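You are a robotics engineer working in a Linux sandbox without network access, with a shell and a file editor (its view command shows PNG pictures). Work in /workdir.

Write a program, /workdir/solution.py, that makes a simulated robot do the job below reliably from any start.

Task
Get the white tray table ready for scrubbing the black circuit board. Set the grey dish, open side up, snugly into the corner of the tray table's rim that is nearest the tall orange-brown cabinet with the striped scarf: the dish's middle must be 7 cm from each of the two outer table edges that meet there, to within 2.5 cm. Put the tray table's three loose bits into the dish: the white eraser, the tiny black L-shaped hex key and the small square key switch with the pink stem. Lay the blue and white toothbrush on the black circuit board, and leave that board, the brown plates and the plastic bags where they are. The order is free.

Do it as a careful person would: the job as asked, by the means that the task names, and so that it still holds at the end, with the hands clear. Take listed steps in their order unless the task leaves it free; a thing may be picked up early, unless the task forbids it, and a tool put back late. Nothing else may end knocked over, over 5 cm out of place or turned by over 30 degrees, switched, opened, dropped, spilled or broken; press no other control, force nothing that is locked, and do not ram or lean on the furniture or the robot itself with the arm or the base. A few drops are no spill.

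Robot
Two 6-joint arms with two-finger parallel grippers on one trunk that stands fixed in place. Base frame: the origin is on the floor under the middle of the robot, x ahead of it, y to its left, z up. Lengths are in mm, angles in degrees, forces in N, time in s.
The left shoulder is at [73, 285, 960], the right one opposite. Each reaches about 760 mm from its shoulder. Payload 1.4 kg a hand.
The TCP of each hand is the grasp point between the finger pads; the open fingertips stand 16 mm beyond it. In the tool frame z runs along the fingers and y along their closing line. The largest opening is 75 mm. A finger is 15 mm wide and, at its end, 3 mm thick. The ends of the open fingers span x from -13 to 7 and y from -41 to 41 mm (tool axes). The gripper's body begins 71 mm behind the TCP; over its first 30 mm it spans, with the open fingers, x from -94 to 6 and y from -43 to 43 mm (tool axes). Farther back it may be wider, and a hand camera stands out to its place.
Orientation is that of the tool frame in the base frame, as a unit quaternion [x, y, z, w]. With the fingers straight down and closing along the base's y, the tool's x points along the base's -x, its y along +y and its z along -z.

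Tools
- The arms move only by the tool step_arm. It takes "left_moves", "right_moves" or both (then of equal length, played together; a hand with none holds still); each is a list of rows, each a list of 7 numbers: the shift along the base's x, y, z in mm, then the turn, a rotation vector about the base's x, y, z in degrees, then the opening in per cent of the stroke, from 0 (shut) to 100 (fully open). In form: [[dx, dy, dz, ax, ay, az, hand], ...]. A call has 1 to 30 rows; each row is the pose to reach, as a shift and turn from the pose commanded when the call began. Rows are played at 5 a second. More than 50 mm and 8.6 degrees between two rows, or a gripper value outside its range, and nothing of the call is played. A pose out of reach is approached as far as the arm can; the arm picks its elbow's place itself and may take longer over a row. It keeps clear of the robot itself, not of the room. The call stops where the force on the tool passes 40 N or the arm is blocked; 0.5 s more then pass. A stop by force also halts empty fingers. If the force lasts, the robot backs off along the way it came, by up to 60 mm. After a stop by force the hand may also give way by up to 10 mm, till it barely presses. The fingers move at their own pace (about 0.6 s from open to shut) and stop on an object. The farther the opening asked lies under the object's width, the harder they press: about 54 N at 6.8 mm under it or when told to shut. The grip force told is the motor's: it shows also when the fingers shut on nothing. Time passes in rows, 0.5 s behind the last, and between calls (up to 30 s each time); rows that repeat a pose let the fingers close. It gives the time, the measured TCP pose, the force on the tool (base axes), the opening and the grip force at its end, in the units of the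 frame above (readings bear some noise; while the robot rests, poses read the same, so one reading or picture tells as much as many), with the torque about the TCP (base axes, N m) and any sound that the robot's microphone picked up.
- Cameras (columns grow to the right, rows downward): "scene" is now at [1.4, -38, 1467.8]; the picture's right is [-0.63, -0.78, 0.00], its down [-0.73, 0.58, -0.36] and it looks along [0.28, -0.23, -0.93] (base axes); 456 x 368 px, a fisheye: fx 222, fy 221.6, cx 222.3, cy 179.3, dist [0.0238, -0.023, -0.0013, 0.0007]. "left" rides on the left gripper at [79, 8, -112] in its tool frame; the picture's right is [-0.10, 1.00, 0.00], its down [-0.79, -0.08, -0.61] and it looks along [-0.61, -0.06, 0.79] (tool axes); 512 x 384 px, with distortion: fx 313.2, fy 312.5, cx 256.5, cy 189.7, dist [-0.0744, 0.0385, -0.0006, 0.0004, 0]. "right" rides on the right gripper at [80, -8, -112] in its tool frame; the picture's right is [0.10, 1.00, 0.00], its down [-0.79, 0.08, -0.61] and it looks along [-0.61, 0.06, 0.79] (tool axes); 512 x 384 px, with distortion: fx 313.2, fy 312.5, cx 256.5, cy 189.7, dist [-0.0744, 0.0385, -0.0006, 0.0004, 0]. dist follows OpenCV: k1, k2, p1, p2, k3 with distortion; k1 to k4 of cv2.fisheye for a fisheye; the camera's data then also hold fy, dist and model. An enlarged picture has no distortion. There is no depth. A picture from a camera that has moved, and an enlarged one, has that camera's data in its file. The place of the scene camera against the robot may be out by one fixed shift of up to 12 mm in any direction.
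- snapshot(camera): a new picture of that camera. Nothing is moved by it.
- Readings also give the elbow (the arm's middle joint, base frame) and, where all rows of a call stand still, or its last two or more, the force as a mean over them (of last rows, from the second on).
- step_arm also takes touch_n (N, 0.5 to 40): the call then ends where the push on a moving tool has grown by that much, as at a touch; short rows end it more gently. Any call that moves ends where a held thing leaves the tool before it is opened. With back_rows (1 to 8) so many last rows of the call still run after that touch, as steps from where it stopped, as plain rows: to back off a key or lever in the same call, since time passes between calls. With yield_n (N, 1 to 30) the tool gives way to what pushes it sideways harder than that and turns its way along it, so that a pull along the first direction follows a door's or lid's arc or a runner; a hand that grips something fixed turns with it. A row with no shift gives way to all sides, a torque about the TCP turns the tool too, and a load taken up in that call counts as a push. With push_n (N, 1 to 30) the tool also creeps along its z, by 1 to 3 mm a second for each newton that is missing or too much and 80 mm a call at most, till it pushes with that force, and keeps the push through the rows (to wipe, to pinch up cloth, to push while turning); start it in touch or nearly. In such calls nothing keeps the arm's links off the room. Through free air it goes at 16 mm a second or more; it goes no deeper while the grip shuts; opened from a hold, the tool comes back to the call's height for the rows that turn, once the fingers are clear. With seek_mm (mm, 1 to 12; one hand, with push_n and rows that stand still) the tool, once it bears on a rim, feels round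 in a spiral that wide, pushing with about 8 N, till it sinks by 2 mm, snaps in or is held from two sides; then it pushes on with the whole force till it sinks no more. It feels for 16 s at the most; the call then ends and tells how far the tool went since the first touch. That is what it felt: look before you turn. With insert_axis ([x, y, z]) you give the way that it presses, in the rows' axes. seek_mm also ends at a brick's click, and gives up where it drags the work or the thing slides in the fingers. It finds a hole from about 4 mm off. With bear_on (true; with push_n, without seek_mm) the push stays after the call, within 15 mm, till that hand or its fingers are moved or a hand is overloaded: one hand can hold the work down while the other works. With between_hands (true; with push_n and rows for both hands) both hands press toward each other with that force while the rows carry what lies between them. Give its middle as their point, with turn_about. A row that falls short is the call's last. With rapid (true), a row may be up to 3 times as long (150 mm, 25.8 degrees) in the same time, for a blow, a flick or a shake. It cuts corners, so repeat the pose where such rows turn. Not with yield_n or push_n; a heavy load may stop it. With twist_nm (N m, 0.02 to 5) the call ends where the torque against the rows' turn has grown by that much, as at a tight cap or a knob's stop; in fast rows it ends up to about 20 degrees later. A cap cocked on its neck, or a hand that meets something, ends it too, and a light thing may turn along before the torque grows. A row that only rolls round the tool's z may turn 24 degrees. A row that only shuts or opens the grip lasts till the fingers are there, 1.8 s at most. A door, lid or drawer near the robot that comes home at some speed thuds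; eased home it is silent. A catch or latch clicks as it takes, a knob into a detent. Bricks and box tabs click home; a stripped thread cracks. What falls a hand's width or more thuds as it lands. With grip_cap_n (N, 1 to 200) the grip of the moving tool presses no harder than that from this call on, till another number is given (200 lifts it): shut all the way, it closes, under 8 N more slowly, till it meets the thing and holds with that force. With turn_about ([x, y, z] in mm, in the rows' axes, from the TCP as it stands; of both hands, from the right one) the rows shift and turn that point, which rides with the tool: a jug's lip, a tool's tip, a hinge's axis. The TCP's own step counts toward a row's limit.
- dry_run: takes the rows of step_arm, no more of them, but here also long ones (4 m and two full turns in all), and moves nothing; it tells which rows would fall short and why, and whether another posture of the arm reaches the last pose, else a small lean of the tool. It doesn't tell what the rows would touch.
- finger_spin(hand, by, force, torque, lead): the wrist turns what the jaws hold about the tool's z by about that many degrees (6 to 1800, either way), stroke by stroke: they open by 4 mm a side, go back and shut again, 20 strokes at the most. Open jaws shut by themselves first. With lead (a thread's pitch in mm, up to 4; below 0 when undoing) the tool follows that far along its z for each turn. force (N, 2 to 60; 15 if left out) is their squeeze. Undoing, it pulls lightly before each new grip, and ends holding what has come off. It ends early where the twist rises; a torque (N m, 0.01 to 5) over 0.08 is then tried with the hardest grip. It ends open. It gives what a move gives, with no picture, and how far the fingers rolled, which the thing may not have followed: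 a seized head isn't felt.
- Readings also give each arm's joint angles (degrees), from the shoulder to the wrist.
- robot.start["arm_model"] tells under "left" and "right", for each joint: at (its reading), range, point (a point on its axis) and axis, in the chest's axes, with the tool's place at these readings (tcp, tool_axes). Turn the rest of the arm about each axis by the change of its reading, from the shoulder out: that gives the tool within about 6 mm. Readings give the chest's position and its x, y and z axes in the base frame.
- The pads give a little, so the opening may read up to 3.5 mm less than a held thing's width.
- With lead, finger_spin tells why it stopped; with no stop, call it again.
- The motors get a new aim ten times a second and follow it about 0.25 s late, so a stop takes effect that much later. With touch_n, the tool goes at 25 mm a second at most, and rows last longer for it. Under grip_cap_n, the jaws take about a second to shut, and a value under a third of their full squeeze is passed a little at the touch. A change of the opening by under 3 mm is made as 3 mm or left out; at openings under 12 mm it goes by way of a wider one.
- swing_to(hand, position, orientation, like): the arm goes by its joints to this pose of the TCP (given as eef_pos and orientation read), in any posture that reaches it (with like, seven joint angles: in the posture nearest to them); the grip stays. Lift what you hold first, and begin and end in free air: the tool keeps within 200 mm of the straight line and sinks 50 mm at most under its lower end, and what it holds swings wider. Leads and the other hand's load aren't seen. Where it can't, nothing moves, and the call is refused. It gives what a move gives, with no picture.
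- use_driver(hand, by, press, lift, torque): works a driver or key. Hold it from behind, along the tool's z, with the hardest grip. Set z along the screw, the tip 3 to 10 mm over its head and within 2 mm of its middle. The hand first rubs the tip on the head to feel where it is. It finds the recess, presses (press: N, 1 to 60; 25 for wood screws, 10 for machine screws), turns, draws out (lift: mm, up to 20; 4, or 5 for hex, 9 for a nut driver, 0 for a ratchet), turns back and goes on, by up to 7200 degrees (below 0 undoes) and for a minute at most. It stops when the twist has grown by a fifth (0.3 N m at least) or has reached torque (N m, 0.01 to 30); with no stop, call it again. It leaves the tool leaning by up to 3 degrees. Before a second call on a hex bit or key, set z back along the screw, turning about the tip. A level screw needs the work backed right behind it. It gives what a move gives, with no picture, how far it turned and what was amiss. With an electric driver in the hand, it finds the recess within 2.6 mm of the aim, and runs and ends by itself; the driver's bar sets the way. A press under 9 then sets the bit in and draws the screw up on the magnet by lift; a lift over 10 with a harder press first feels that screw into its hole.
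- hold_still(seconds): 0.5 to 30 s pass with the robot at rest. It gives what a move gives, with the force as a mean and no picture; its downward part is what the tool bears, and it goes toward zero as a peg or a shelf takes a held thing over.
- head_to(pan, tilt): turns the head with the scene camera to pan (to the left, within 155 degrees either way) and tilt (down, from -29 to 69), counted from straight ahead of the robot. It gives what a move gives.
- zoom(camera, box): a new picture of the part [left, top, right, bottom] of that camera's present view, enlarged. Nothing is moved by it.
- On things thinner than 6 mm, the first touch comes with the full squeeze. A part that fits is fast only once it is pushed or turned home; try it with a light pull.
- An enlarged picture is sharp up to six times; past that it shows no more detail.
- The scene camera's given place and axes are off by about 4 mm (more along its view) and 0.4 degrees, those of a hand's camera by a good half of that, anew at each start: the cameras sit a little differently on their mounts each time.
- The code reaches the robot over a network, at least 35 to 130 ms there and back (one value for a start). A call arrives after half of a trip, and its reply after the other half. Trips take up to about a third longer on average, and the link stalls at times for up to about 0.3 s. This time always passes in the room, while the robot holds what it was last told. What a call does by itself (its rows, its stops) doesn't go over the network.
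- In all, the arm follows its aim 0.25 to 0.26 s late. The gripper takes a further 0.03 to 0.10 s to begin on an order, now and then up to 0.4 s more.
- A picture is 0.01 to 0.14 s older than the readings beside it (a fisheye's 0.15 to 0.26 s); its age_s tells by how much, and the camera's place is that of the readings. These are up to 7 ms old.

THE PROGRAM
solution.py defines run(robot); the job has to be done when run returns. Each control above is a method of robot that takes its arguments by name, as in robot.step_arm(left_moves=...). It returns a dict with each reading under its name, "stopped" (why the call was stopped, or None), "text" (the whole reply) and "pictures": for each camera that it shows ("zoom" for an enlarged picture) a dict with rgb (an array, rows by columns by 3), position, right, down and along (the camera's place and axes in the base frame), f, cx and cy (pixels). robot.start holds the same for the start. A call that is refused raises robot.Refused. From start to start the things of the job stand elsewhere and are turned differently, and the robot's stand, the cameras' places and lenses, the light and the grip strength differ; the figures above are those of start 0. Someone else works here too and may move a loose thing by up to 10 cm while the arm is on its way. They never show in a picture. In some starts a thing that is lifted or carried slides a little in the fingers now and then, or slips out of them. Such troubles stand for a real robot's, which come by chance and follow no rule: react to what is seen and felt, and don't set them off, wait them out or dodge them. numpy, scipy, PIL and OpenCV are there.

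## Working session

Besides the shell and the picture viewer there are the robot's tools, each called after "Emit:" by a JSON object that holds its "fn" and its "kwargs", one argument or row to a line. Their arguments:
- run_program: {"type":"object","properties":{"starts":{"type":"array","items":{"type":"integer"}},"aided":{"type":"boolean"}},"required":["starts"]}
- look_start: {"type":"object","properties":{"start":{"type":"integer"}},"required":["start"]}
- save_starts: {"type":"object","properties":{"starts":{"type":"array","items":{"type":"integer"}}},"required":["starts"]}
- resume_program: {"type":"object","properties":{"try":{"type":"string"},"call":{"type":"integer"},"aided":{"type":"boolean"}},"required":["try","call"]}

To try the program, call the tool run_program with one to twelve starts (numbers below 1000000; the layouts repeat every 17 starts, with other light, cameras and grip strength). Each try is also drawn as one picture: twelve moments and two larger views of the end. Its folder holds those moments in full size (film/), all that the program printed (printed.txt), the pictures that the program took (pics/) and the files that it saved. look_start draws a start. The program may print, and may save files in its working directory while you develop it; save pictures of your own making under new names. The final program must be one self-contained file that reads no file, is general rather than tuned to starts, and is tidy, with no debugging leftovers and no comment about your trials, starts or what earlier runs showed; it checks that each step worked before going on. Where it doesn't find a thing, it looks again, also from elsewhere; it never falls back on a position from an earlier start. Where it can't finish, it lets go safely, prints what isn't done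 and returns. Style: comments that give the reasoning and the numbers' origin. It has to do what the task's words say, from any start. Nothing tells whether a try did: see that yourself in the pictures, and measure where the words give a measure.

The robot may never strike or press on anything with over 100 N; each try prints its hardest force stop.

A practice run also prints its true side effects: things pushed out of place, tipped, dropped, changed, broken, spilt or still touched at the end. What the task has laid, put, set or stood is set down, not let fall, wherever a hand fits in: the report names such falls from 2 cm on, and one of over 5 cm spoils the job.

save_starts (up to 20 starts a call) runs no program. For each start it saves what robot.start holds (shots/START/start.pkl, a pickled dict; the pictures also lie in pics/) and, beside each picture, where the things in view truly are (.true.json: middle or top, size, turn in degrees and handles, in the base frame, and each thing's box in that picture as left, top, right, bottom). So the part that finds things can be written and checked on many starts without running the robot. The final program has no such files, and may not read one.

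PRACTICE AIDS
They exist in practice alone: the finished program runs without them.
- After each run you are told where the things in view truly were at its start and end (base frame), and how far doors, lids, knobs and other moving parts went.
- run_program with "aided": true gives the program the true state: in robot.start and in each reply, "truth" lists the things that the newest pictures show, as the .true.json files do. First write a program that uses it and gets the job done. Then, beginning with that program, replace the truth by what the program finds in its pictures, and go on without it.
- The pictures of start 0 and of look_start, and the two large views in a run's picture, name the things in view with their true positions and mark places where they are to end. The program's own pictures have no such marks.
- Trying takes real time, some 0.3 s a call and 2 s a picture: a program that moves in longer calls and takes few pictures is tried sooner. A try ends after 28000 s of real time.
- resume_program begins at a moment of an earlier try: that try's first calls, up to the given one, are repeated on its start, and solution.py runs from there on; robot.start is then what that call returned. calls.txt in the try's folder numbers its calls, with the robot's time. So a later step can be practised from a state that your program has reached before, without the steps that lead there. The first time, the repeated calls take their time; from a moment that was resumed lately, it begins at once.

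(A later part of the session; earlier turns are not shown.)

View /workdir/tmp/s0_scene.png

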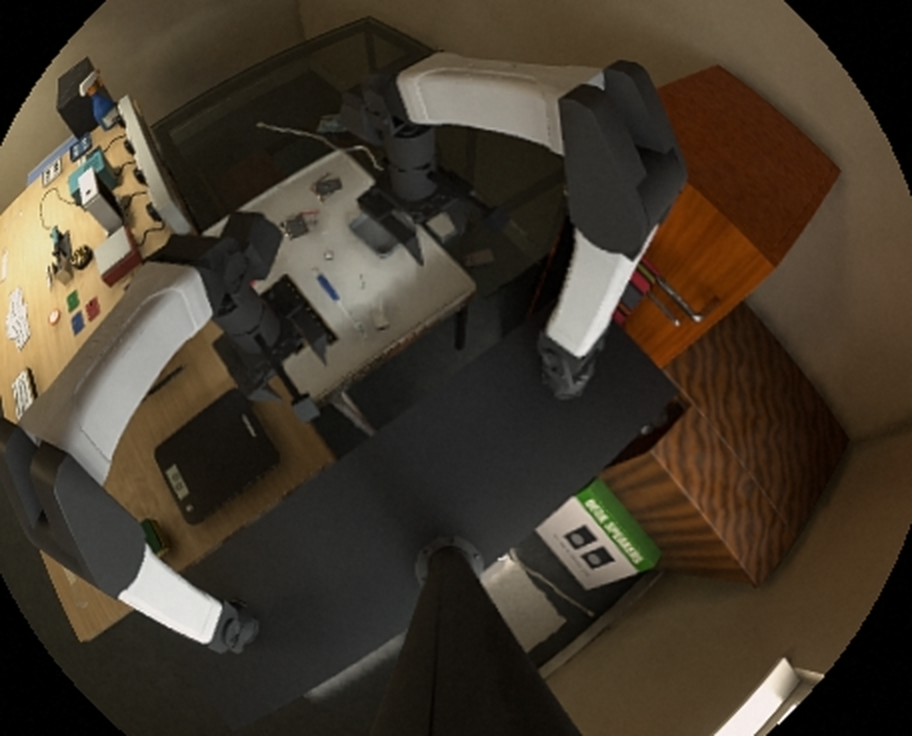

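View /workdir/tmp/s0_right.png

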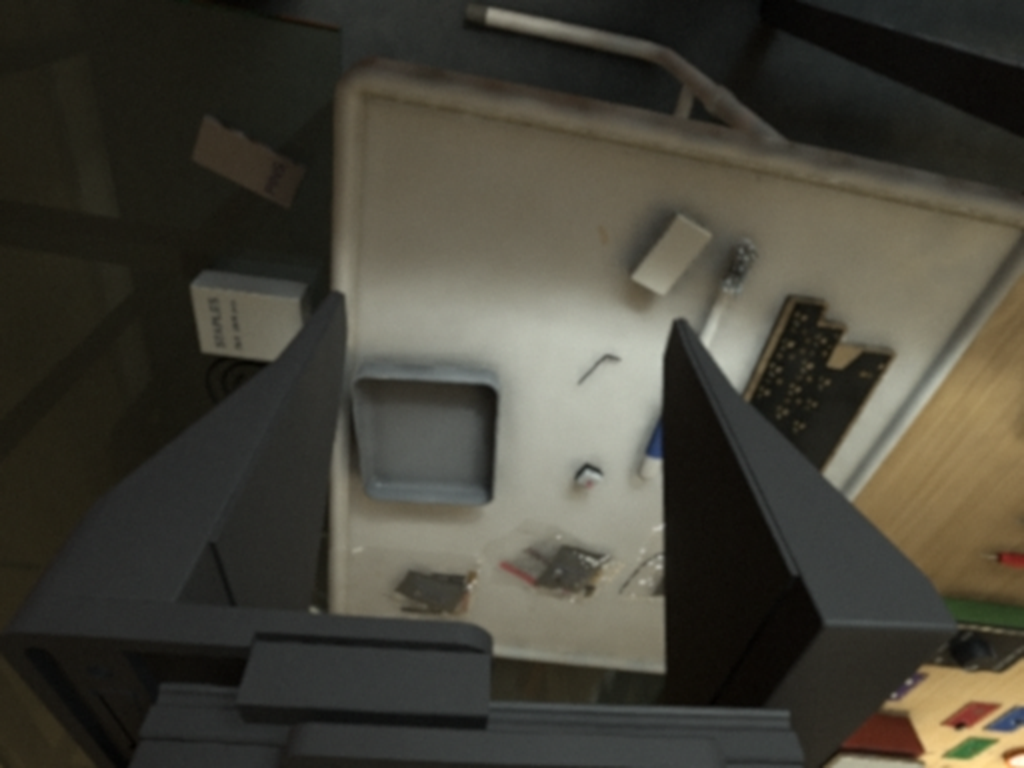

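View /workdir/tmp/s0_left.png

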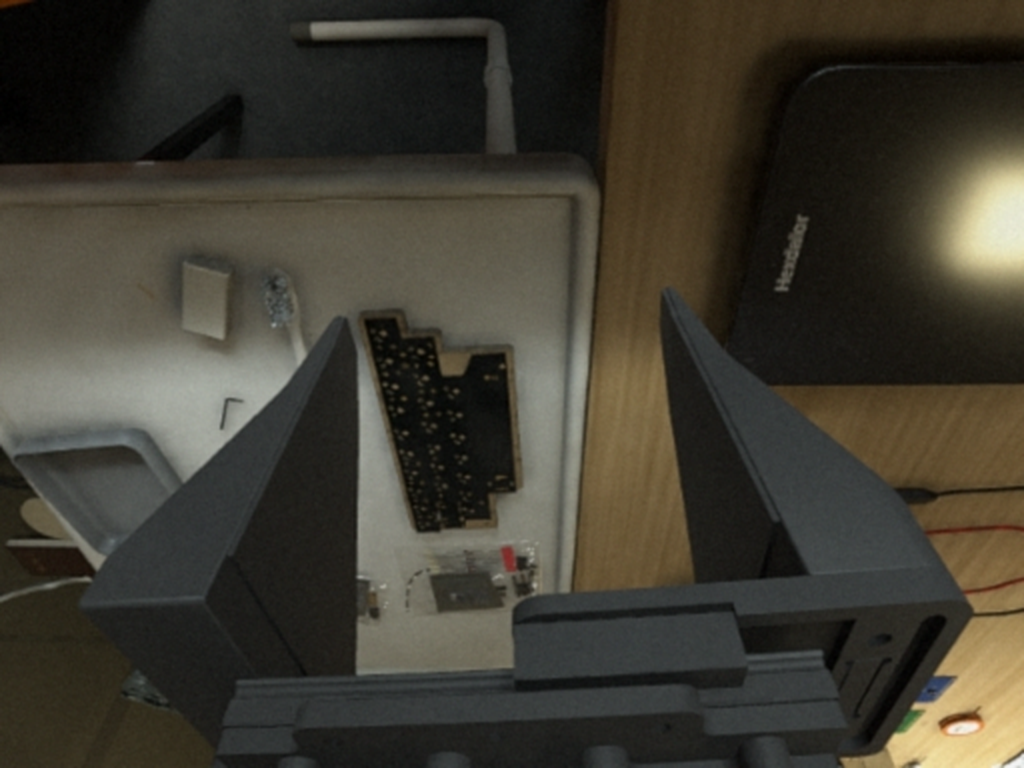

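```bash
cd /workdir; cat > tmp/truth.py <<'E'
import json,glob,pickle
def truth(s):
    d={}
    for c in ['scene','right','left']:
        for t in json.load(open(f'/workdir/shots/{s}/pics/000_{c}.true.json'))['things']:
            d.setdefault(t['name'],t)
    return d
if __name__=='__main__':
  for s in range(17):
    d=truth(s); st=pickle.load(open(f'/workdir/shots/{s}/start.pkl','rb'))
    print('==',s, 'L',st['left_eef_pos'],'R',st['right_eef_pos'],'chest',st['chest position'],st['head pan, tilt'])
    for n,t in d.items():
        if n in ('test dish',): continue
        print('   ',n[:22].ljust(22),t.get('centre',t.get('top')),t.get('size',''),t.get('yaw',''),t.get('tilt',''))
E
python3 tmp/truth.py
```

```text
== 0 L [273.3, 10.3, 920.6] R [301.1, -255.1, 957.4] chest [-0.1, 0.0, 960.0] [-38.7, 68.8]
    grey test dish         [521.0, -278.0, 749.0] [115.0, 95.0, 18.0] 7.0 0
    white tray table       [550.0, -150.0, 740.0] [476.0, 360.0] 180.0 
    white eraser           [360.0, -161.0, 746.0] [24.0, 45.0, 12.0] 71.0 0
    small hex key          [446.0, -179.0, 742.0] [18.0, 35.0, 6.0] 40.0 0
    pink stem key switch   [540.0, -160.0, 747.0] [16.0, 16.0, 15.0] -22.0 0
    flux brush             [440.0, -120.0, 748.0] [190.0, 15.0, 17.0] 180.0 0
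    black circuit board    [468.0, -37.0, 747.0] [188.0, 82.0, 2.0] 180.0 0
    brown stepped plate    [466.0, -36.0, 744.0] [189.0, 90.0, 3.0] 180.0 0
    kitchen scale          [330.0, 230.0, 749.0] [170.0, 220.0, 18.0] 180.0 0
    flat pin box           [368.0, -406.0, 703.0] [28.0, 60.0, 6.0] 160.0 0
    striped scarf          [121.0, -456.0, 776.0]   
    small white carton     [472.0, -406.0, 711.0] [52.0, 70.0, 22.0] -178.0 0
    audio jack             [607.0, 7.0, 743.0] [14.0, 8.0, 5.0] 173.0 0
    narrow red and cream d [605.0, -34.0, 742.0] [66.0, 30.0, 3.0] 93.0 0
== 1 L [271.7, 30.0, 920.2] R [290.1, -343.9, 919.3] chest [-0.1, 0.1, 959.9] [-30.6, 44.1]
    grey test dish         [512.0, -285.0, 749.0] [115.0, 95.0, 18.0] -180.0 0
    white tray table       [550.0, -150.0, 740.0] [476.0, 360.0] -180.0 
    white eraser           [336.0, -185.0, 746.0] [24.0, 45.0, 12.0] 93.0 0
    small hex key          [394.0, -185.0, 742.0] [18.0, 35.0, 6.0] 55.0 0
    pink stem key switch   [569.0, -198.0, 747.0] [16.0, 16.0, 15.0] 43.0 0
    flux brush             [493.0, -128.0, 748.0] [190.0, 15.0, 17.0] 173.0 0
    black circuit board    [468.0, -36.0, 747.0] [188.0, 82.0, 2.0] 180.0 0
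    flat pin box           [368.0, -406.0, 703.0] [28.0, 60.0, 6.0] 160.0 0
    striped scarf          [121.0, -456.0, 776.0]   
    kitchen scale          [330.0, 230.0, 749.0] [170.0, 220.0, 18.0] 180.0 0
    brown stepped plate    [466.0, -36.0, 744.0] [189.0, 90.0, 3.0] 180.0 0
    small white carton     [472.0, -406.0, 711.0] [52.0, 70.0, 22.0] -178.0 0
    black shawl            [165.0, -488.0, 671.0]   
    kitchen scale tare but [275.0, 316.0, 759.0]   
== 2 L [274.4, 10.2, 920.7] R [304.5, -250.0, 986.7] chest [0.1, -0.0, 960.1] [-25.3, 68.8]
    grey test dish         [573.0, -243.0, 749.0] [115.0, 95.0, 18.0] -95.0 0
    white tray table       [600.0, -150.0, 740.0] [476.0, 360.0] 180.0 
    white eraser           [387.0, -167.0, 746.0] [24.0, 45.0, 12.0] -99.0 0
    small hex key          [489.0, -178.0, 742.0] [18.0, 35.0, 6.0] -148.0 0
    pink stem key switch   [437.0, -173.0, 747.0] [16.0, 16.0, 15.0] 158.0 0
    flux brush             [490.0, -120.0, 748.0] [190.0, 15.0, 17.0] 180.0 0
    black circuit board    [518.0, -37.0, 747.0] [188.0, 82.0, 2.0] 180.0 0
    kitchen scale          [380.0, 230.0, 749.0] [170.0, 220.0, 18.0] 180.0 0
    brown stepped plate    [516.0, -36.0, 744.0] [189.0, 90.0, 3.0] 180.0 0
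    striped scarf          [171.0, -456.0, 776.0]   
    flat pin box           [418.0, -406.0, 703.0] [28.0, 60.0, 6.0] 160.0 0
    small white carton     [522.0, -406.0, 711.0] [52.0, 70.0, 22.0] -178.0 0
    black probe            [576.0, 243.0, 745.0] [114.0, 12.0, 11.0] -90.0 9
    black shawl            [215.0, -488.0, 671.0]   
== 3 L [273.3, 12.4, 950.8] R [317.3, -340.0, 951.4] chest [0.1, -0.0, 959.9] [15.0, 68.8]
    grey test dish         [491.0, -275.0, 749.0] [115.0, 95.0, 18.0] 5.0 0
    white tray table       [550.0, -150.0, 740.0] [476.0, 360.0] 180.0 
    white eraser           [327.0, -169.0, 746.0] [24.0, 45.0, 12.0] -162.0 0
    small hex key          [403.0, -172.0, 742.0] [18.0, 35.0, 6.0] -143.0 0
    flux brush             [470.0, -108.0, 748.0] [190.0, 15.0, 17.0] 179.0 0
    black circuit board    [468.0, -37.0, 747.0] [188.0, 82.0, 2.0] 180.0 0
    flat pin box           [368.0, -406.0, 703.0] [28.0, 60.0, 6.0] 160.0 0
    brown stepped plate    [466.0, -36.0, 744.0] [189.0, 90.0, 3.0] 180.0 0
    kitchen scale          [330.0, 230.0, 749.0] [170.0, 220.0, 18.0] 180.0 0
    small white carton     [472.0, -406.0, 711.0] [52.0, 70.0, 22.0] -178.0 0
    striped scarf          [121.0, -456.0, 776.0]   
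    coiled black cable     [540.0, -416.0, 701.0]   
    black shawl            [165.0, -488.0, 671.0]   
    audio jack             [607.0, 7.0, 743.0] [14.0, 8.0, 5.0] 173.0 0
== 4 L [272.8, 18.8, 920.4] R [336.6, -382.1, 919.4] chest [0.1, -0.1, 960.1] [-11.3, 64.7]
    grey test dish         [515.0, -301.0, 749.0] [115.0, 95.0, 18.0] -3.0 0
    white tray table       [600.0, -200.0, 740.0] [476.0, 360.0] 180.0 
    white eraser           [452.0, -220.0, 746.0] [24.0, 45.0, 12.0] 82.0 0
    pink stem key switch   [621.0, -298.0, 747.0] [16.0, 16.0, 15.0] -136.0 0
    flux brush             [490.0, -170.0, 748.0] [190.0, 15.0, 17.0] 180.0 0
    black circuit board    [518.0, -87.0, 747.0] [188.0, 82.0, 2.0] 180.0 0
    flat pin box           [418.0, -456.0, 703.0] [28.0, 60.0, 6.0] 160.0 0
    striped scarf          [171.0, -506.0, 776.0]   
    kitchen scale          [380.0, 180.0, 749.0] [170.0, 220.0, 18.0] 180.0 0
    small white carton     [522.0, -456.0, 711.0] [52.0, 70.0, 22.0] -178.0 0
    brown stepped plate    [516.0, -86.0, 744.0] [189.0, 90.0, 3.0] 180.0 0
    black shawl            [215.0, -538.0, 671.0]   
    coiled black cable     [590.0, -466.0, 701.0]   
    card coaster           [661.0, -452.0, 701.0] [56.0, 56.0, 2.0] -155.0 0
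== 5 L [332.4, 42.5, 921.3] R [319.9, -275.1, 960.5] chest [-0.1, 0.0, 960.1] [9.5, 51.5]
    grey test dish         [510.0, -270.0, 749.0] [115.0, 95.0, 18.0] 180.0 0
    white tray table       [550.0, -150.0, 740.0] [476.0, 360.0] 180.0 
    white eraser           [370.0, -196.0, 746.0] [24.0, 45.0, 12.0] 89.0 0
    small hex key          [424.0, -172.0, 742.0] [18.0, 35.0, 6.0] 125.0 0
    pink stem key switch   [574.0, -160.0, 747.0] [16.0, 16.0, 15.0] 23.0 0
    flux brush             [440.0, -120.0, 748.0] [190.0, 15.0, 17.0] 180.0 0
    black circuit board    [468.0, -37.0, 747.0] [188.0, 82.0, 2.0] 180.0 0
    brown stepped plate    [466.0, -36.0, 744.0] [189.0, 90.0, 3.0] 180.0 0
    kitchen scale          [330.0, 230.0, 749.0] [170.0, 220.0, 18.0] 180.0 0
    flat pin box           [368.0, -406.0, 703.0] [28.0, 60.0, 6.0] 160.0 0
    small white carton     [472.0, -406.0, 711.0] [52.0, 70.0, 22.0] -178.0 0
    audio jack             [607.0, 7.0, 743.0] [14.0, 8.0, 5.0] 173.0 0
    black probe            [526.0, 243.0, 745.0] [114.0, 12.0, 11.0] -90.0 9
    striped scarf          [121.0, -456.0, 776.0]   
== 6 L [274.0, 3.6, 921.0] R [318.6, -342.8, 919.7] chest [0.1, 0.1, 959.9] [-9.4, 57.4]
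    grey test dish         [510.0, -270.0, 749.0] [115.0, 95.0, 18.0] -180.0 0
    white tray table       [550.0, -150.0, 740.0] [476.0, 360.0] -180.0 
    white eraser           [380.0, -175.0, 746.0] [24.0, 45.0, 12.0] 103.0 0
    small hex key          [450.0, -196.0, 742.0] [18.0, 35.0, 6.0] -105.0 0
    flux brush             [459.0, -110.0, 748.0] [190.0, 15.0, 17.0] -180.0 0
    black circuit board    [468.0, -36.0, 747.0] [188.0, 82.0, 2.0] 180.0 0
    flat pin box           [368.0, -406.0, 703.0] [28.0, 60.0, 6.0] 160.0 0
    brown stepped plate    [466.0, -36.0, 744.0] [189.0, 90.0, 3.0] 180.0 0
    small white carton     [472.0, -406.0, 711.0] [52.0, 70.0, 22.0] -178.0 0
    striped scarf          [121.0, -456.0, 776.0]   
    kitchen scale          [330.0, 230.0, 749.0] [170.0, 220.0, 18.0] 180.0 0
    coiled black cable     [540.0, -416.0, 701.0]   
    black shawl            [165.0, -488.0, 671.0]   
    card coaster           [611.0, -402.0, 701.0] [56.0, 56.0, 2.0] -155.0 0
== 7 L [273.8, -16.5, 921.4] R [287.8, -269.2, 1009.3] chest [0.0, -0.1, 960.0] [-5.5, 64.3]
    grey test dish         [464.0, -259.0, 749.0] [115.0, 95.0, 18.0] 2.0 0
    white tray table       [550.0, -150.0, 740.0] [476.0, 360.0] 180.0 
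    white eraser           [344.0, -161.0, 746.0] [24.0, 45.0, 12.0] -88.0 0
    small hex key          [555.0, -192.0, 742.0] [18.0, 35.0, 6.0] 43.0 0
    pink stem key switch   [598.0, -281.0, 747.0] [16.0, 16.0, 15.0] -178.0 0
    flux brush             [440.0, -120.0, 748.0] [190.0, 15.0, 17.0] 180.0 0
    black circuit board    [468.0, -37.0, 747.0] [188.0, 82.0, 2.0] 180.0 0
    brown stepped plate    [466.0, -36.0, 744.0] [189.0, 90.0, 3.0] 180.0 0
    kitchen scale          [330.0, 230.0, 749.0] [170.0, 220.0, 18.0] 180.0 0
    flat pin box           [368.0, -406.0, 703.0] [28.0, 60.0, 6.0] 160.0 0
    striped scarf          [121.0, -456.0, 776.0]   
    audio jack             [607.0, 7.0, 743.0] [14.0, 8.0, 5.0] 173.0 0
    narrow red and cream d [605.0, -34.0, 742.0] [66.0, 30.0, 3.0] 93.0 0
    small white carton     [472.0, -406.0, 711.0] [52.0, 70.0, 22.0] -178.0 0
== 8 L [273.1, -9.7, 920.9] R [275.8, -283.1, 962.2] chest [-0.1, -0.0, 960.1] [7.6, 50.3]
    grey test dish         [510.0, -270.0, 749.0] [115.0, 95.0, 18.0] -180.0 0
    white tray table       [550.0, -150.0, 740.0] [476.0, 360.0] -180.0 
    white eraser           [368.0, -184.0, 746.0] [24.0, 45.0, 12.0] 11.0 0
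    small hex key          [560.0, -179.0, 742.0] [18.0, 35.0, 6.0] 43.0 0
    pink stem key switch   [491.0, -149.0, 747.0] [16.0, 16.0, 15.0] -92.0 0
    flux brush             [404.0, -114.0, 748.0] [190.0, 15.0, 17.0] -4.0 0
    black circuit board    [468.0, -36.0, 747.0] [188.0, 82.0, 2.0] 180.0 0
    brown stepped plate    [466.0, -36.0, 744.0] [189.0, 90.0, 3.0] 180.0 0
    flat pin box           [368.0, -406.0, 703.0] [28.0, 60.0, 6.0] 160.0 0
    striped scarf          [121.0, -456.0, 776.0]   
    kitchen scale          [330.0, 230.0, 749.0] [170.0, 220.0, 18.0] 180.0 0
    small white carton     [472.0, -406.0, 711.0] [52.0, 70.0, 22.0] -178.0 0
    narrow red and cream d [605.0, -34.0, 742.0] [66.0, 30.0, 3.0] 93.0 0
    audio jack             [607.0, 7.0, 743.0] [14.0, 8.0, 5.0] 173.0 0
== 9 L [273.7, -11.4, 920.8] R [285.0, -272.5, 967.0] chest [0.1, 0.1, 960.0] [-24.1, 57.3]
    grey test dish         [497.0, -268.0, 749.0] [115.0, 95.0, 18.0] 175.0 0
    white tray table       [550.0, -150.0, 740.0] [476.0, 360.0] -180.0 
    white eraser           [350.0, -167.0, 746.0] [24.0, 45.0, 12.0] -17.0 0
    small hex key          [405.0, -198.0, 742.0] [18.0, 35.0, 6.0] -91.0 0
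    pink stem key switch   [544.0, -166.0, 747.0] [16.0, 16.0, 15.0] 175.0 0
    flux brush             [502.0, -125.0, 748.0] [190.0, 15.0, 17.0] -178.0 0
    black circuit board    [468.0, -36.0, 747.0] [188.0, 82.0, 2.0] 180.0 0
    brown stepped plate    [466.0, -36.0, 744.0] [189.0, 90.0, 3.0] 180.0 0
    kitchen scale          [330.0, 230.0, 749.0] [170.0, 220.0, 18.0] 180.0 0
    flat pin box           [368.0, -406.0, 703.0] [28.0, 60.0, 6.0] 160.0 0
    striped scarf          [121.0, -456.0, 776.0]   
    small white carton     [472.0, -406.0, 711.0] [52.0, 70.0, 22.0] -178.0 0
    narrow red and cream d [605.0, -34.0, 742.0] [66.0, 30.0, 3.0] 93.0 0
    audio jack             [607.0, 7.0, 743.0] [14.0, 8.0, 5.0] 173.0 0
== 10 L [272.7, 25.3, 920.9] R [326.0, -268.6, 974.4] chest [-0.0, 0.0, 960.0] [-33.3, 49.9]
    grey test dish         [579.0, -275.0, 749.0] [115.0, 95.0, 18.0] -177.0 0
    white tray table       [550.0, -150.0, 740.0] [476.0, 360.0] 180.0 
    white eraser           [332.0, -187.0, 746.0] [24.0, 45.0, 12.0] -84.0 0
    small hex key          [560.0, -179.0, 742.0] [18.0, 35.0, 6.0] 44.0 0
    pink stem key switch   [436.0, -190.0, 747.0] [16.0, 16.0, 15.0] -118.0 0
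    flux brush             [491.0, -135.0, 748.0] [190.0, 15.0, 17.0] -1.0 0
    black circuit board    [468.0, -37.0, 747.0] [188.0, 82.0, 2.0] 180.0 0
    kitchen scale          [330.0, 230.0, 749.0] [170.0, 220.0, 18.0] 180.0 0
    brown stepped plate    [466.0, -36.0, 744.0] [189.0, 90.0, 3.0] 180.0 0
    flat pin box           [368.0, -406.0, 703.0] [28.0, 60.0, 6.0] 160.0 0
    kitchen scale tare but [275.0, 316.0, 759.0]   
    small white carton     [472.0, -406.0, 711.0] [52.0, 70.0, 22.0] -178.0 0
    striped scarf          [121.0, -456.0, 776.0]   
    audio jack             [607.0, 7.0, 743.0] [14.0, 8.0, 5.0] 173.0 0
== 11 L [272.9, 27.6, 940.7] R [308.0, -246.3, 951.1] chest [0.0, 0.1, 960.1] [-10.3, 68.8]
    grey test dish         [534.0, -273.0, 749.0] [115.0, 95.0, 18.0] -176.0 0
    white tray table       [550.0, -150.0, 740.0] [476.0, 360.0] 180.0 
    white eraser           [364.0, -178.0, 746.0] [24.0, 45.0, 12.0] 129.0 0
    small hex key          [427.0, -168.0, 742.0] [18.0, 35.0, 6.0] 71.0 0
    pink stem key switch   [514.0, -168.0, 747.0] [16.0, 16.0, 15.0] 35.0 0
    flux brush             [500.0, -117.0, 748.0] [190.0, 15.0, 17.0] 0.0 0
    black circuit board    [468.0, -37.0, 747.0] [188.0, 82.0, 2.0] 180.0 0
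    kitchen scale          [330.0, 230.0, 749.0] [170.0, 220.0, 18.0] 180.0 0
    brown stepped plate    [466.0, -36.0, 744.0] [189.0, 90.0, 3.0] 180.0 0
    flat pin box           [368.0, -406.0, 703.0] [28.0, 60.0, 6.0] 160.0 0
    small white carton     [472.0, -406.0, 711.0] [52.0, 70.0, 22.0] -178.0 0
    striped scarf          [121.0, -456.0, 776.0]   
    coiled black cable     [540.0, -416.0, 701.0]   
    black probe            [526.0, 243.0, 745.0] [114.0, 12.0, 11.0] -90.0 9
== 12 L [270.4, -12.9, 951.8] R [341.6, -380.6, 920.1] chest [-0.1, -0.0, 960.0] [-19.3, 68.8]
    grey test dish         [510.0, -270.0, 749.0] [115.0, 95.0, 18.0] 180.0 0
    white tray table       [550.0, -150.0, 740.0] [476.0, 360.0] 180.0 
    white eraser           [354.0, -167.0, 746.0] [24.0, 45.0, 12.0] 150.0 0
    small hex key          [477.0, -194.0, 742.0] [18.0, 35.0, 6.0] -112.0 0
    flux brush             [440.0, -120.0, 748.0] [190.0, 15.0, 17.0] 180.0 0
    black circuit board    [468.0, -37.0, 747.0] [188.0, 82.0, 2.0] 180.0 0
    flat pin box           [368.0, -406.0, 703.0] [28.0, 60.0, 6.0] 160.0 0
    small white carton     [472.0, -406.0, 711.0] [52.0, 70.0, 22.0] -178.0 0
    striped scarf          [121.0, -456.0, 776.0]   
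    brown stepped plate    [466.0, -36.0, 744.0] [189.0, 90.0, 3.0] 180.0 0
    coiled black cable     [540.0, -416.0, 701.0]   
    kitchen scale          [330.0, 230.0, 749.0] [170.0, 220.0, 18.0] 180.0 0
    black shawl            [165.0, -488.0, 671.0]   
    card coaster           [611.0, -402.0, 701.0] [56.0, 56.0, 2.0] -155.0 0
== 13 L [271.5, 18.4, 943.4] R [298.5, -345.9, 1012.4] chest [-0.1, -0.3, 960.1] [-23.5, 62.1]
    grey test dish         [512.0, -242.0, 749.0] [115.0, 95.0, 18.0] -4.0 0
    white tray table       [550.0, -150.0, 740.0] [476.0, 360.0] 180.0 
    white eraser           [364.0, -166.0, 746.0] [24.0, 45.0, 12.0] 27.0 0
    small hex key          [415.0, -174.0, 742.0] [18.0, 35.0, 6.0] -85.0 0
    flux brush             [440.0, -120.0, 748.0] [190.0, 15.0, 17.0] 180.0 0
    black circuit board    [468.0, -37.0, 747.0] [188.0, 82.0, 2.0] 180.0 0
    brown stepped plate    [466.0, -36.0, 744.0] [189.0, 90.0, 3.0] 180.0 0
    kitchen scale          [330.0, 230.0, 749.0] [170.0, 220.0, 18.0] 180.0 0
    striped scarf          [121.0, -456.0, 776.0]   
    flat pin box           [368.0, -406.0, 703.0] [28.0, 60.0, 6.0] 160.0 0
    small white carton     [472.0, -406.0, 711.0] [52.0, 70.0, 22.0] -178.0 0
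    audio jack             [607.0, 7.0, 743.0] [14.0, 8.0, 5.0] 173.0 0
    narrow red and cream d [605.0, -34.0, 742.0] [66.0, 30.0, 3.0] 93.0 0
    black probe            [526.0, 243.0, 745.0] [114.0, 12.0, 11.0] -90.0 9
== 14 L [273.4, 15.0, 977.2] R [284.1, -275.2, 1020.6] chest [-0.2, -0.0, 959.9] [-7.9, 40.7]
    grey test dish         [473.0, -268.0, 749.0] [115.0, 95.0, 18.0] 89.0 0
    white tray table       [550.0, -150.0, 740.0] [476.0, 360.0] 180.0 
    white eraser           [366.0, -196.0, 746.0] [24.0, 45.0, 12.0] 97.0 0
    small hex key          [489.0, -187.0, 742.0] [18.0, 35.0, 6.0] 84.0 0
    pink stem key switch   [585.0, -180.0, 747.0] [16.0, 16.0, 15.0] 57.0 0
    flux brush             [440.0, -120.0, 748.0] [190.0, 15.0, 17.0] 180.0 0
    black circuit board    [468.0, -37.0, 747.0] [188.0, 82.0, 2.0] 180.0 0
    brown stepped plate    [466.0, -36.0, 744.0] [189.0, 90.0, 3.0] 180.0 0
    kitchen scale          [330.0, 230.0, 749.0] [170.0, 220.0, 18.0] 180.0 0
    striped scarf          [121.0, -456.0, 776.0]   
    flat pin box           [368.0, -406.0, 703.0] [28.0, 60.0, 6.0] 160.0 0
    small white carton     [472.0, -406.0, 711.0] [52.0, 70.0, 22.0] -178.0 0
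    audio jack             [607.0, 7.0, 743.0] [14.0, 8.0, 5.0] 173.0 0
    narrow red and cream d [605.0, -34.0, 742.0] [66.0, 30.0, 3.0] 93.0 0
== 15 L [270.7, 29.5, 970.5] R [338.3, -253.1, 1010.1] chest [0.1, -0.0, 960.1] [-12.5, 39.5]
    grey test dish         [560.0, -270.0, 749.0] [115.0, 95.0, 18.0] -180.0 0
    white tray table       [600.0, -150.0, 740.0] [476.0, 360.0] -180.0 
    white eraser           [434.0, -169.0, 746.0] [24.0, 45.0, 12.0] 145.0 0
    small hex key          [498.0, -165.0, 742.0] [18.0, 35.0, 6.0] 103.0 0
    pink stem key switch   [561.0, -151.0, 747.0] [16.0, 16.0, 15.0] -58.0 0
    flux brush             [490.0, -120.0, 748.0] [190.0, 15.0, 17.0] -180.0 0
    black circuit board    [518.0, -36.0, 747.0] [188.0, 82.0, 2.0] 180.0 0
    kitchen scale          [380.0, 230.0, 749.0] [170.0, 220.0, 18.0] 180.0 0
    brown stepped plate    [516.0, -36.0, 744.0] [189.0, 90.0, 3.0] 180.0 0
    flat pin box           [418.0, -406.0, 703.0] [28.0, 60.0, 6.0] 160.0 0
    kitchen scale tare but [325.0, 316.0, 759.0]   
    striped scarf          [171.0, -456.0, 776.0]   
    small white carton     [522.0, -406.0, 711.0] [52.0, 70.0, 22.0] -178.0 0
    coiled black cable     [590.0, -416.0, 701.0]   
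== 16 L [273.2, 16.3, 920.7] R [296.0, -336.7, 982.1] chest [0.1, 0.1, 960.1] [-34.7, 64.8]
    grey test dish         [460.0, -263.0, 749.0] [115.0, 95.0, 18.0] 175.0 0
    white tray table       [550.0, -150.0, 740.0] [476.0, 360.0] 180.0 
    white eraser           [334.0, -181.0, 746.0] [24.0, 45.0, 12.0] -140.0 0
    small hex key          [448.0, -169.0, 742.0] [18.0, 35.0, 6.0] 97.0 0
    pink stem key switch   [566.0, -281.0, 747.0] [16.0, 16.0, 15.0] 79.0 0
    flux brush             [473.0, -122.0, 748.0] [190.0, 15.0, 17.0] -10.0 0
    black circuit board    [468.0, -37.0, 747.0] [188.0, 82.0, 2.0] 180.0 0
    brown stepped plate    [466.0, -36.0, 744.0] [189.0, 90.0, 3.0] 180.0 0
    kitchen scale          [330.0, 230.0, 749.0] [170.0, 220.0, 18.0] 180.0 0
    flat pin box           [368.0, -406.0, 703.0] [28.0, 60.0, 6.0] 160.0 0
    striped scarf          [121.0, -456.0, 776.0]   
    small white carton     [472.0, -406.0, 711.0] [52.0, 70.0, 22.0] -178.0 0
    audio jack             [607.0, 7.0, 743.0] [14.0, 8.0, 5.0] 173.0 0
    black shawl            [165.0, -488.0, 671.0]   
```

```bash
cd /workdir; python3 -c "
from PIL import Image, ImageDraw
for c in ['scene','right']:
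  for k,rng in enumerate([range(0,9),range(9,17)]):
    ims=[Image.open(f'shots/{s}/pics/000_{c}.png') for s in rng]
    w,h=ims[0].size
    M=Image.new('RGB',(w*3,h*3))
    for i,(s,im) in enumerate(zip(rng,ims)):
        im=im.copy(); ImageDraw.Draw(im).text((5,5),str(s),fill=(255,255,0))
        M.paste(im,((i%3)*w,(i//3)*h))
    M.save(f'tmp/m_{c}{k}.png')
"
```

```text
(no output)
```

View /workdir/tmp/m_right0.png

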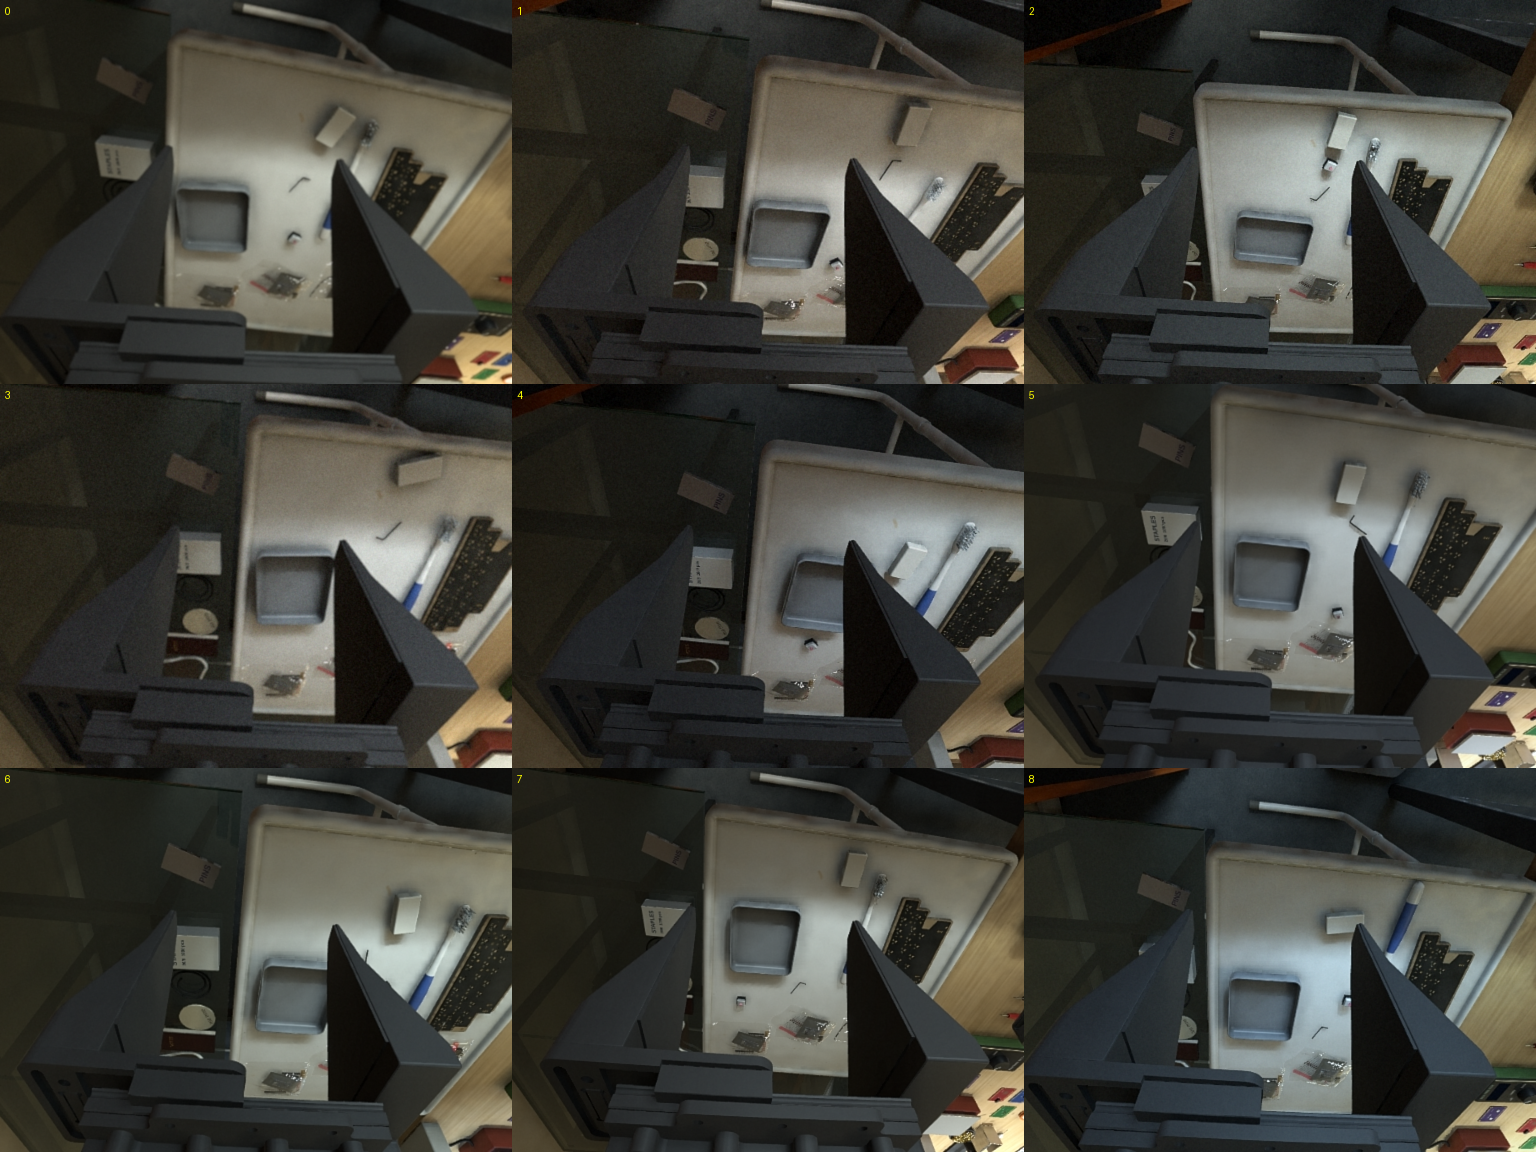

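View /workdir/tmp/m_scene0.png

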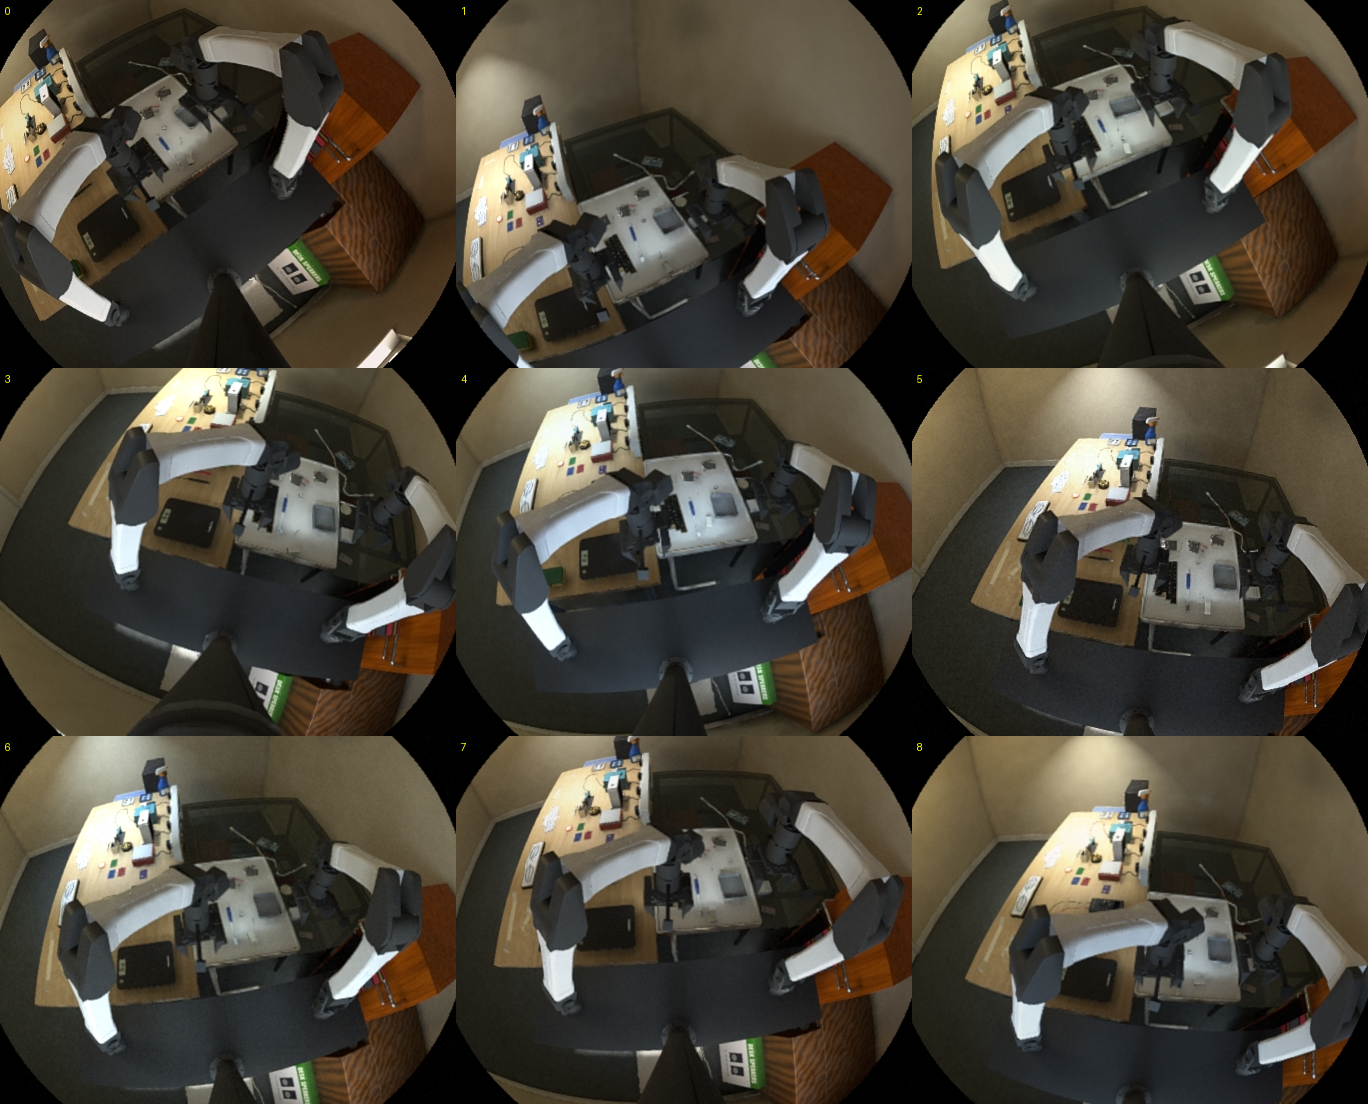

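```bash
cd /workdir; cat > solution.py <<'E'
import numpy as np, pickle, time
from scipy.spatial.transform import Rotation as Rot
LOG=[]
def keep(tag,r):
    LOG.append((tag,r))
    print(tag, r.get('time_s'), r.get('stopped'), list(r.get('pictures',{}).keys()), r.get('right_eef_pos'), r.get('right_orientation'), r.get('right_ft_force'))
    return r
def run(robot):
    s=keep('start',robot.start)
    print([a for a in dir(robot) if not a.startswith('_')])
    cmd={h:[np.array(s[h+'_eef_pos'],float),Rot.from_quat(s[h+'_orientation'])] for h in ('left','right')}
    def rows(h,p,R,op,n=None):
        d=np.array(p,float)-cmd[h][0]; w=(R*cmd[h][1].inv()).as_rotvec(degrees=True)
        n=n or max(2,int(np.ceil(max(np.linalg.norm(d)/30,np.linalg.norm(w)/6))))
        cmd[h]=[np.array(p,float),R]
        return [[*(d*k/n),*(w*k/n),op] for k in range(1,n+1)]
    DOWN=Rot.from_quat([0,1,0,0])
    r=keep('away',robot.step_arm(left_moves=rows('left',[280,260,960],DOWN,100,10),right_moves=rows('right',[290,-380,980],DOWN,100,10)))
    print(r['text'])
    r=keep('head',robot.head_to(pan=-17,tilt=55)); print(r['text'])
    r=keep('snap',robot.snapshot(camera='scene')); print(r['text'])
    r=keep('zoom',robot.zoom(camera='scene',box=[150,110,300,250])); print(r['text'], {k:v for k,v in r['pictures']['zoom'].items() if k!='rgb'}, r['pictures']['zoom']['rgb'].shape)
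    r=keep('zoom',robot.zoom(camera='scene',box=[190,150,266,212])); print(r['text'], {k:v for k,v in r['pictures']['zoom'].items() if k!='rgb'}, r['pictures']['zoom']['rgb'].shape)
    for p,yaw in [([400,-200,900],0),([446,-179,850],0),([446,-179,800],0),([446,-179,800],40),([446,-179,800],-40),([360,-200,800],0),([500,-200,800],0)]:
        r=keep('hover',robot.step_arm(right_moves=rows('right',p,Rot.from_euler('z',yaw,degrees=True)*DOWN,100)))
        print(p,yaw)
        if not r.get('pictures'): keep('snap',robot.snapshot(camera='right'))
    r=keep('zoom',robot.zoom(camera='right',box=[128,60,384,252])); print(r['text'], {k:v for k,v in r['pictures']['zoom'].items() if k!='rgb'}, r['pictures']['zoom']['rgb'].shape)
    r=keep('shut',robot.step_arm(right_moves=[[0,0,0,0,0,0,0]]*4)); print(r['text'])
    keep('snap',robot.snapshot(camera='right'))
    r=keep('half',robot.step_arm(right_moves=[[0,0,0,0,0,0,35]]*4)); print(r['text'])
    keep('snap',robot.snapshot(camera='right'))
    r=robot.dry_run(right_moves=[[120,-100,-45,0,0,0,100]]); print(r)
    pickle.dump(LOG,open('log.pkl','wb'))
E
```

```text
(no output)
```

Emit:
{"fn": "run_program", "kwargs": {
  "starts": [0],
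  "aided": true
}}

```text
start 0: the program ran to its end; ended at 21 s after 25 calls; force stops 0; side effects: none; picture: runs/002_start0/film.png
truly, at the start (base frame, mm): grey test dish middle [521.0, -278.0, 749.0], turned 7.0 degrees; white tray table top [550.0, -150.0, 740.0], turned 180.0 degrees; white eraser middle [360.0, -161.0, 746.0], turned 71.0 degrees; test dish top [521.0, -278.0, 744.0], turned 7.0 degrees; small hex key middle [446.0, -179.0, 742.0], turned 40.0 degrees; pink stem key switch middle [540.0, -160.0, 747.0], turned -22.0 degrees; flux brush middle [440.0, -120.0, 748.0], turned 180.0 degrees; black circuit board middle [468.0, -37.0, 747.0], turned 180.0 degrees; brown stepped plate middle [466.0, -36.0, 744.0], turned 180.0 degrees; brown stepped plate middle [466.0, -36.0, 741.0], turned 180.0 degrees; kitchen scale middle [330.0, 230.0, 749.0], turned 180.0 degrees; flat pin box middle [368.0, -406.0, 703.0], turned 160.0 degrees; striped scarf middle [121.0, -456.0, 776.0]; small white carton middle [472.0, -406.0, 711.0], turned -178.0 degrees; audio jack middle [607.0, 7.0, 743.0], turned 173.0 degrees; narrow red and cream diode strip middle [605.0, -34.0, 742.0], turned 93.0 degrees
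truly, at the end (base frame, mm): grey test dish middle [521.0, -278.0, 749.0], turned 7.0 degrees; white tray table top [550.0, -150.0, 740.0], turned 180.0 degrees; white eraser middle [360.0, -161.0, 746.0], turned 71.0 degrees; test dish top [521.0, -278.0, 744.0], turned 7.0 degrees; small hex key middle [446.0, -179.0, 742.0], turned 40.0 degrees; pink stem key switch middle [540.0, -160.0, 747.0], turned -22.0 degrees; flux brush middle [440.0, -120.0, 748.0], turned 180.0 degrees; black circuit board middle [468.0, -37.0, 747.0], turned 180.0 degrees; wide pink and cream diode strip middle [649.0, -169.0, 742.0], turned 146.0 degrees; labelled clear parts bag middle [655.0, -162.0, 743.0]; marked grey pouch middle [656.0, -145.0, 745.0], turned 167.0 degrees; brown stepped plate middle [466.0, -36.0, 744.0], turned 180.0 degrees; brown stepped plate middle [466.0, -36.0, 741.0], turned 180.0 degrees; rubber feet strip middle [664.0, -121.0, 741.0], turned 171.0 degrees; curved light strip middle [650.0, -81.0, 741.0], turned 171.0 degrees; narrow red and cream diode strip middle [605.0, -34.0, 742.0], turned 93.0 degrees
posture reaches the last pose from here; it does with the tool turned by [0.0, -30.0, 0.0] degrees about the base axes)", 'truth': [{'name': 'grey test dish', 'centre': [521.0, -278.0, 749.0], 'size': [115.0, 95.0, 18.0], 'yaw': 7.0, 'tilt': 0, 'foot_top_z': [740.0, 758.0]}, {'name': 'white tray table', 'top': [550.0, -150.0, 740.0], 'size': [476.0, 360.0], 'yaw': 180.0}, {'name': 'white eraser', 'centre': [360.0, -161.0, 746.0], 'size': [24.0, 45.0, 12.0], 'yaw': 71.0, 'tilt': 0, 'foot_top_z': [740.0, 752.0]}, {'name': 'test dish', 'top': [521.0, -278.0, 744.0], 'size': [109.0, 89.0], 'yaw': 7.0}, {'name': 'small hex key', 'centre': [446.0, -179.0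, 742.0], 'size': [18.0, 35.0, 6.0], 'yaw': 40.0, 'tilt': 0, 'foot_top_z': [739.0, 745.0]}, {'name': 'pink stem key switch', 'centre': [540.0, -160.0, 747.0], 'size': [16.0, 16.0, 15.0], 'yaw': -22.0, 'tilt': 0, 'foot_top_z': [740.0, 755.0]}, {'name': 'flux brush', 'centre': [440.0, -120.0, 748.0], 'size': [190.0, 15.0, 17.0], 'yaw': 180.0, 'tilt': 0, 'foot_top_z': [740.0, 757.0], 'handles': [[478.0, -120.0, 744.0]]}, {'name': 'black circuit board', 'centre': [468.0, -37.0, 747.0], 'size': [188.0, 82.0, 2.0], 'yaw': 180.0, 'tilt': 0, 'foot_top_z': [746.0, 748.0]}, {'name': 'wide pink and cream diode strip', 'centre': [649.0, -169.0, 742.0], 'size': [63.0, 46.0, 3.0], 'yaw': 146.0, 'tilt': 0, 'foot_top_z': [740.0, 743.0]}, {'name': 'labelled clear parts bag', 'centre': [655.0, -162.0, 743.0], 'corners': [[692.0, -211.0, 741.0], [707.0, -123.0, 741.0], [634.0, -101.0, 741.0], [597.0, -196.0, 741.0]], 'top_z': 749.0}, {'name': 'marked grey pouch', 'centre': [656.0, -145.0, 745.0], 'size': [64.0, 45.0, 5.0], 'yaw': 167.0, 'tilt': 0, 'foot_top_z': [743.0, 748.0]}, {'name': 'brown stepped plate', 'centre': [466.0, -36.0, 744.0], 'size': [189.0, 90.0, 3.0], 'yaw': 180.0, 'tilt': 0, 'foot_top_z': [743.0, 746.0]}, {'name': 'brown stepped plate', 'centre': [466.0, -36.0, 741.0], 'size': [189.0, 90.0, 3.0], 'yaw': 180.0, 'tilt': 0, 'foot_top_z': [740.0, 743.0]}, {'name': 'rubber feet strip', 'centre': [664.0, -121.0, 741.0], 'size': [20.0, 8.0, 2.0], 'yaw': 171.0, 'tilt': 0, 'foot_top_z': [740.0, 743.0]}, {'name': 'curved light strip', 'centre': [650.0, -81.0, 741.0], 'size': [68.0, 19.0, 1.0], 'yaw': 171.0, 'tilt': 0, 'foot_top_z': [740.0, 741.0]}, {'name': 'narrow red and cream diode strip', 'centre': [605.0, -34.0, 742.0], 'size': [66.0, 30.0, 3.0], 'yaw': 93.0, 'tilt': 0, 'foot_top_z':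 [740.0, 743.0]}], 'pictures': {}}
```

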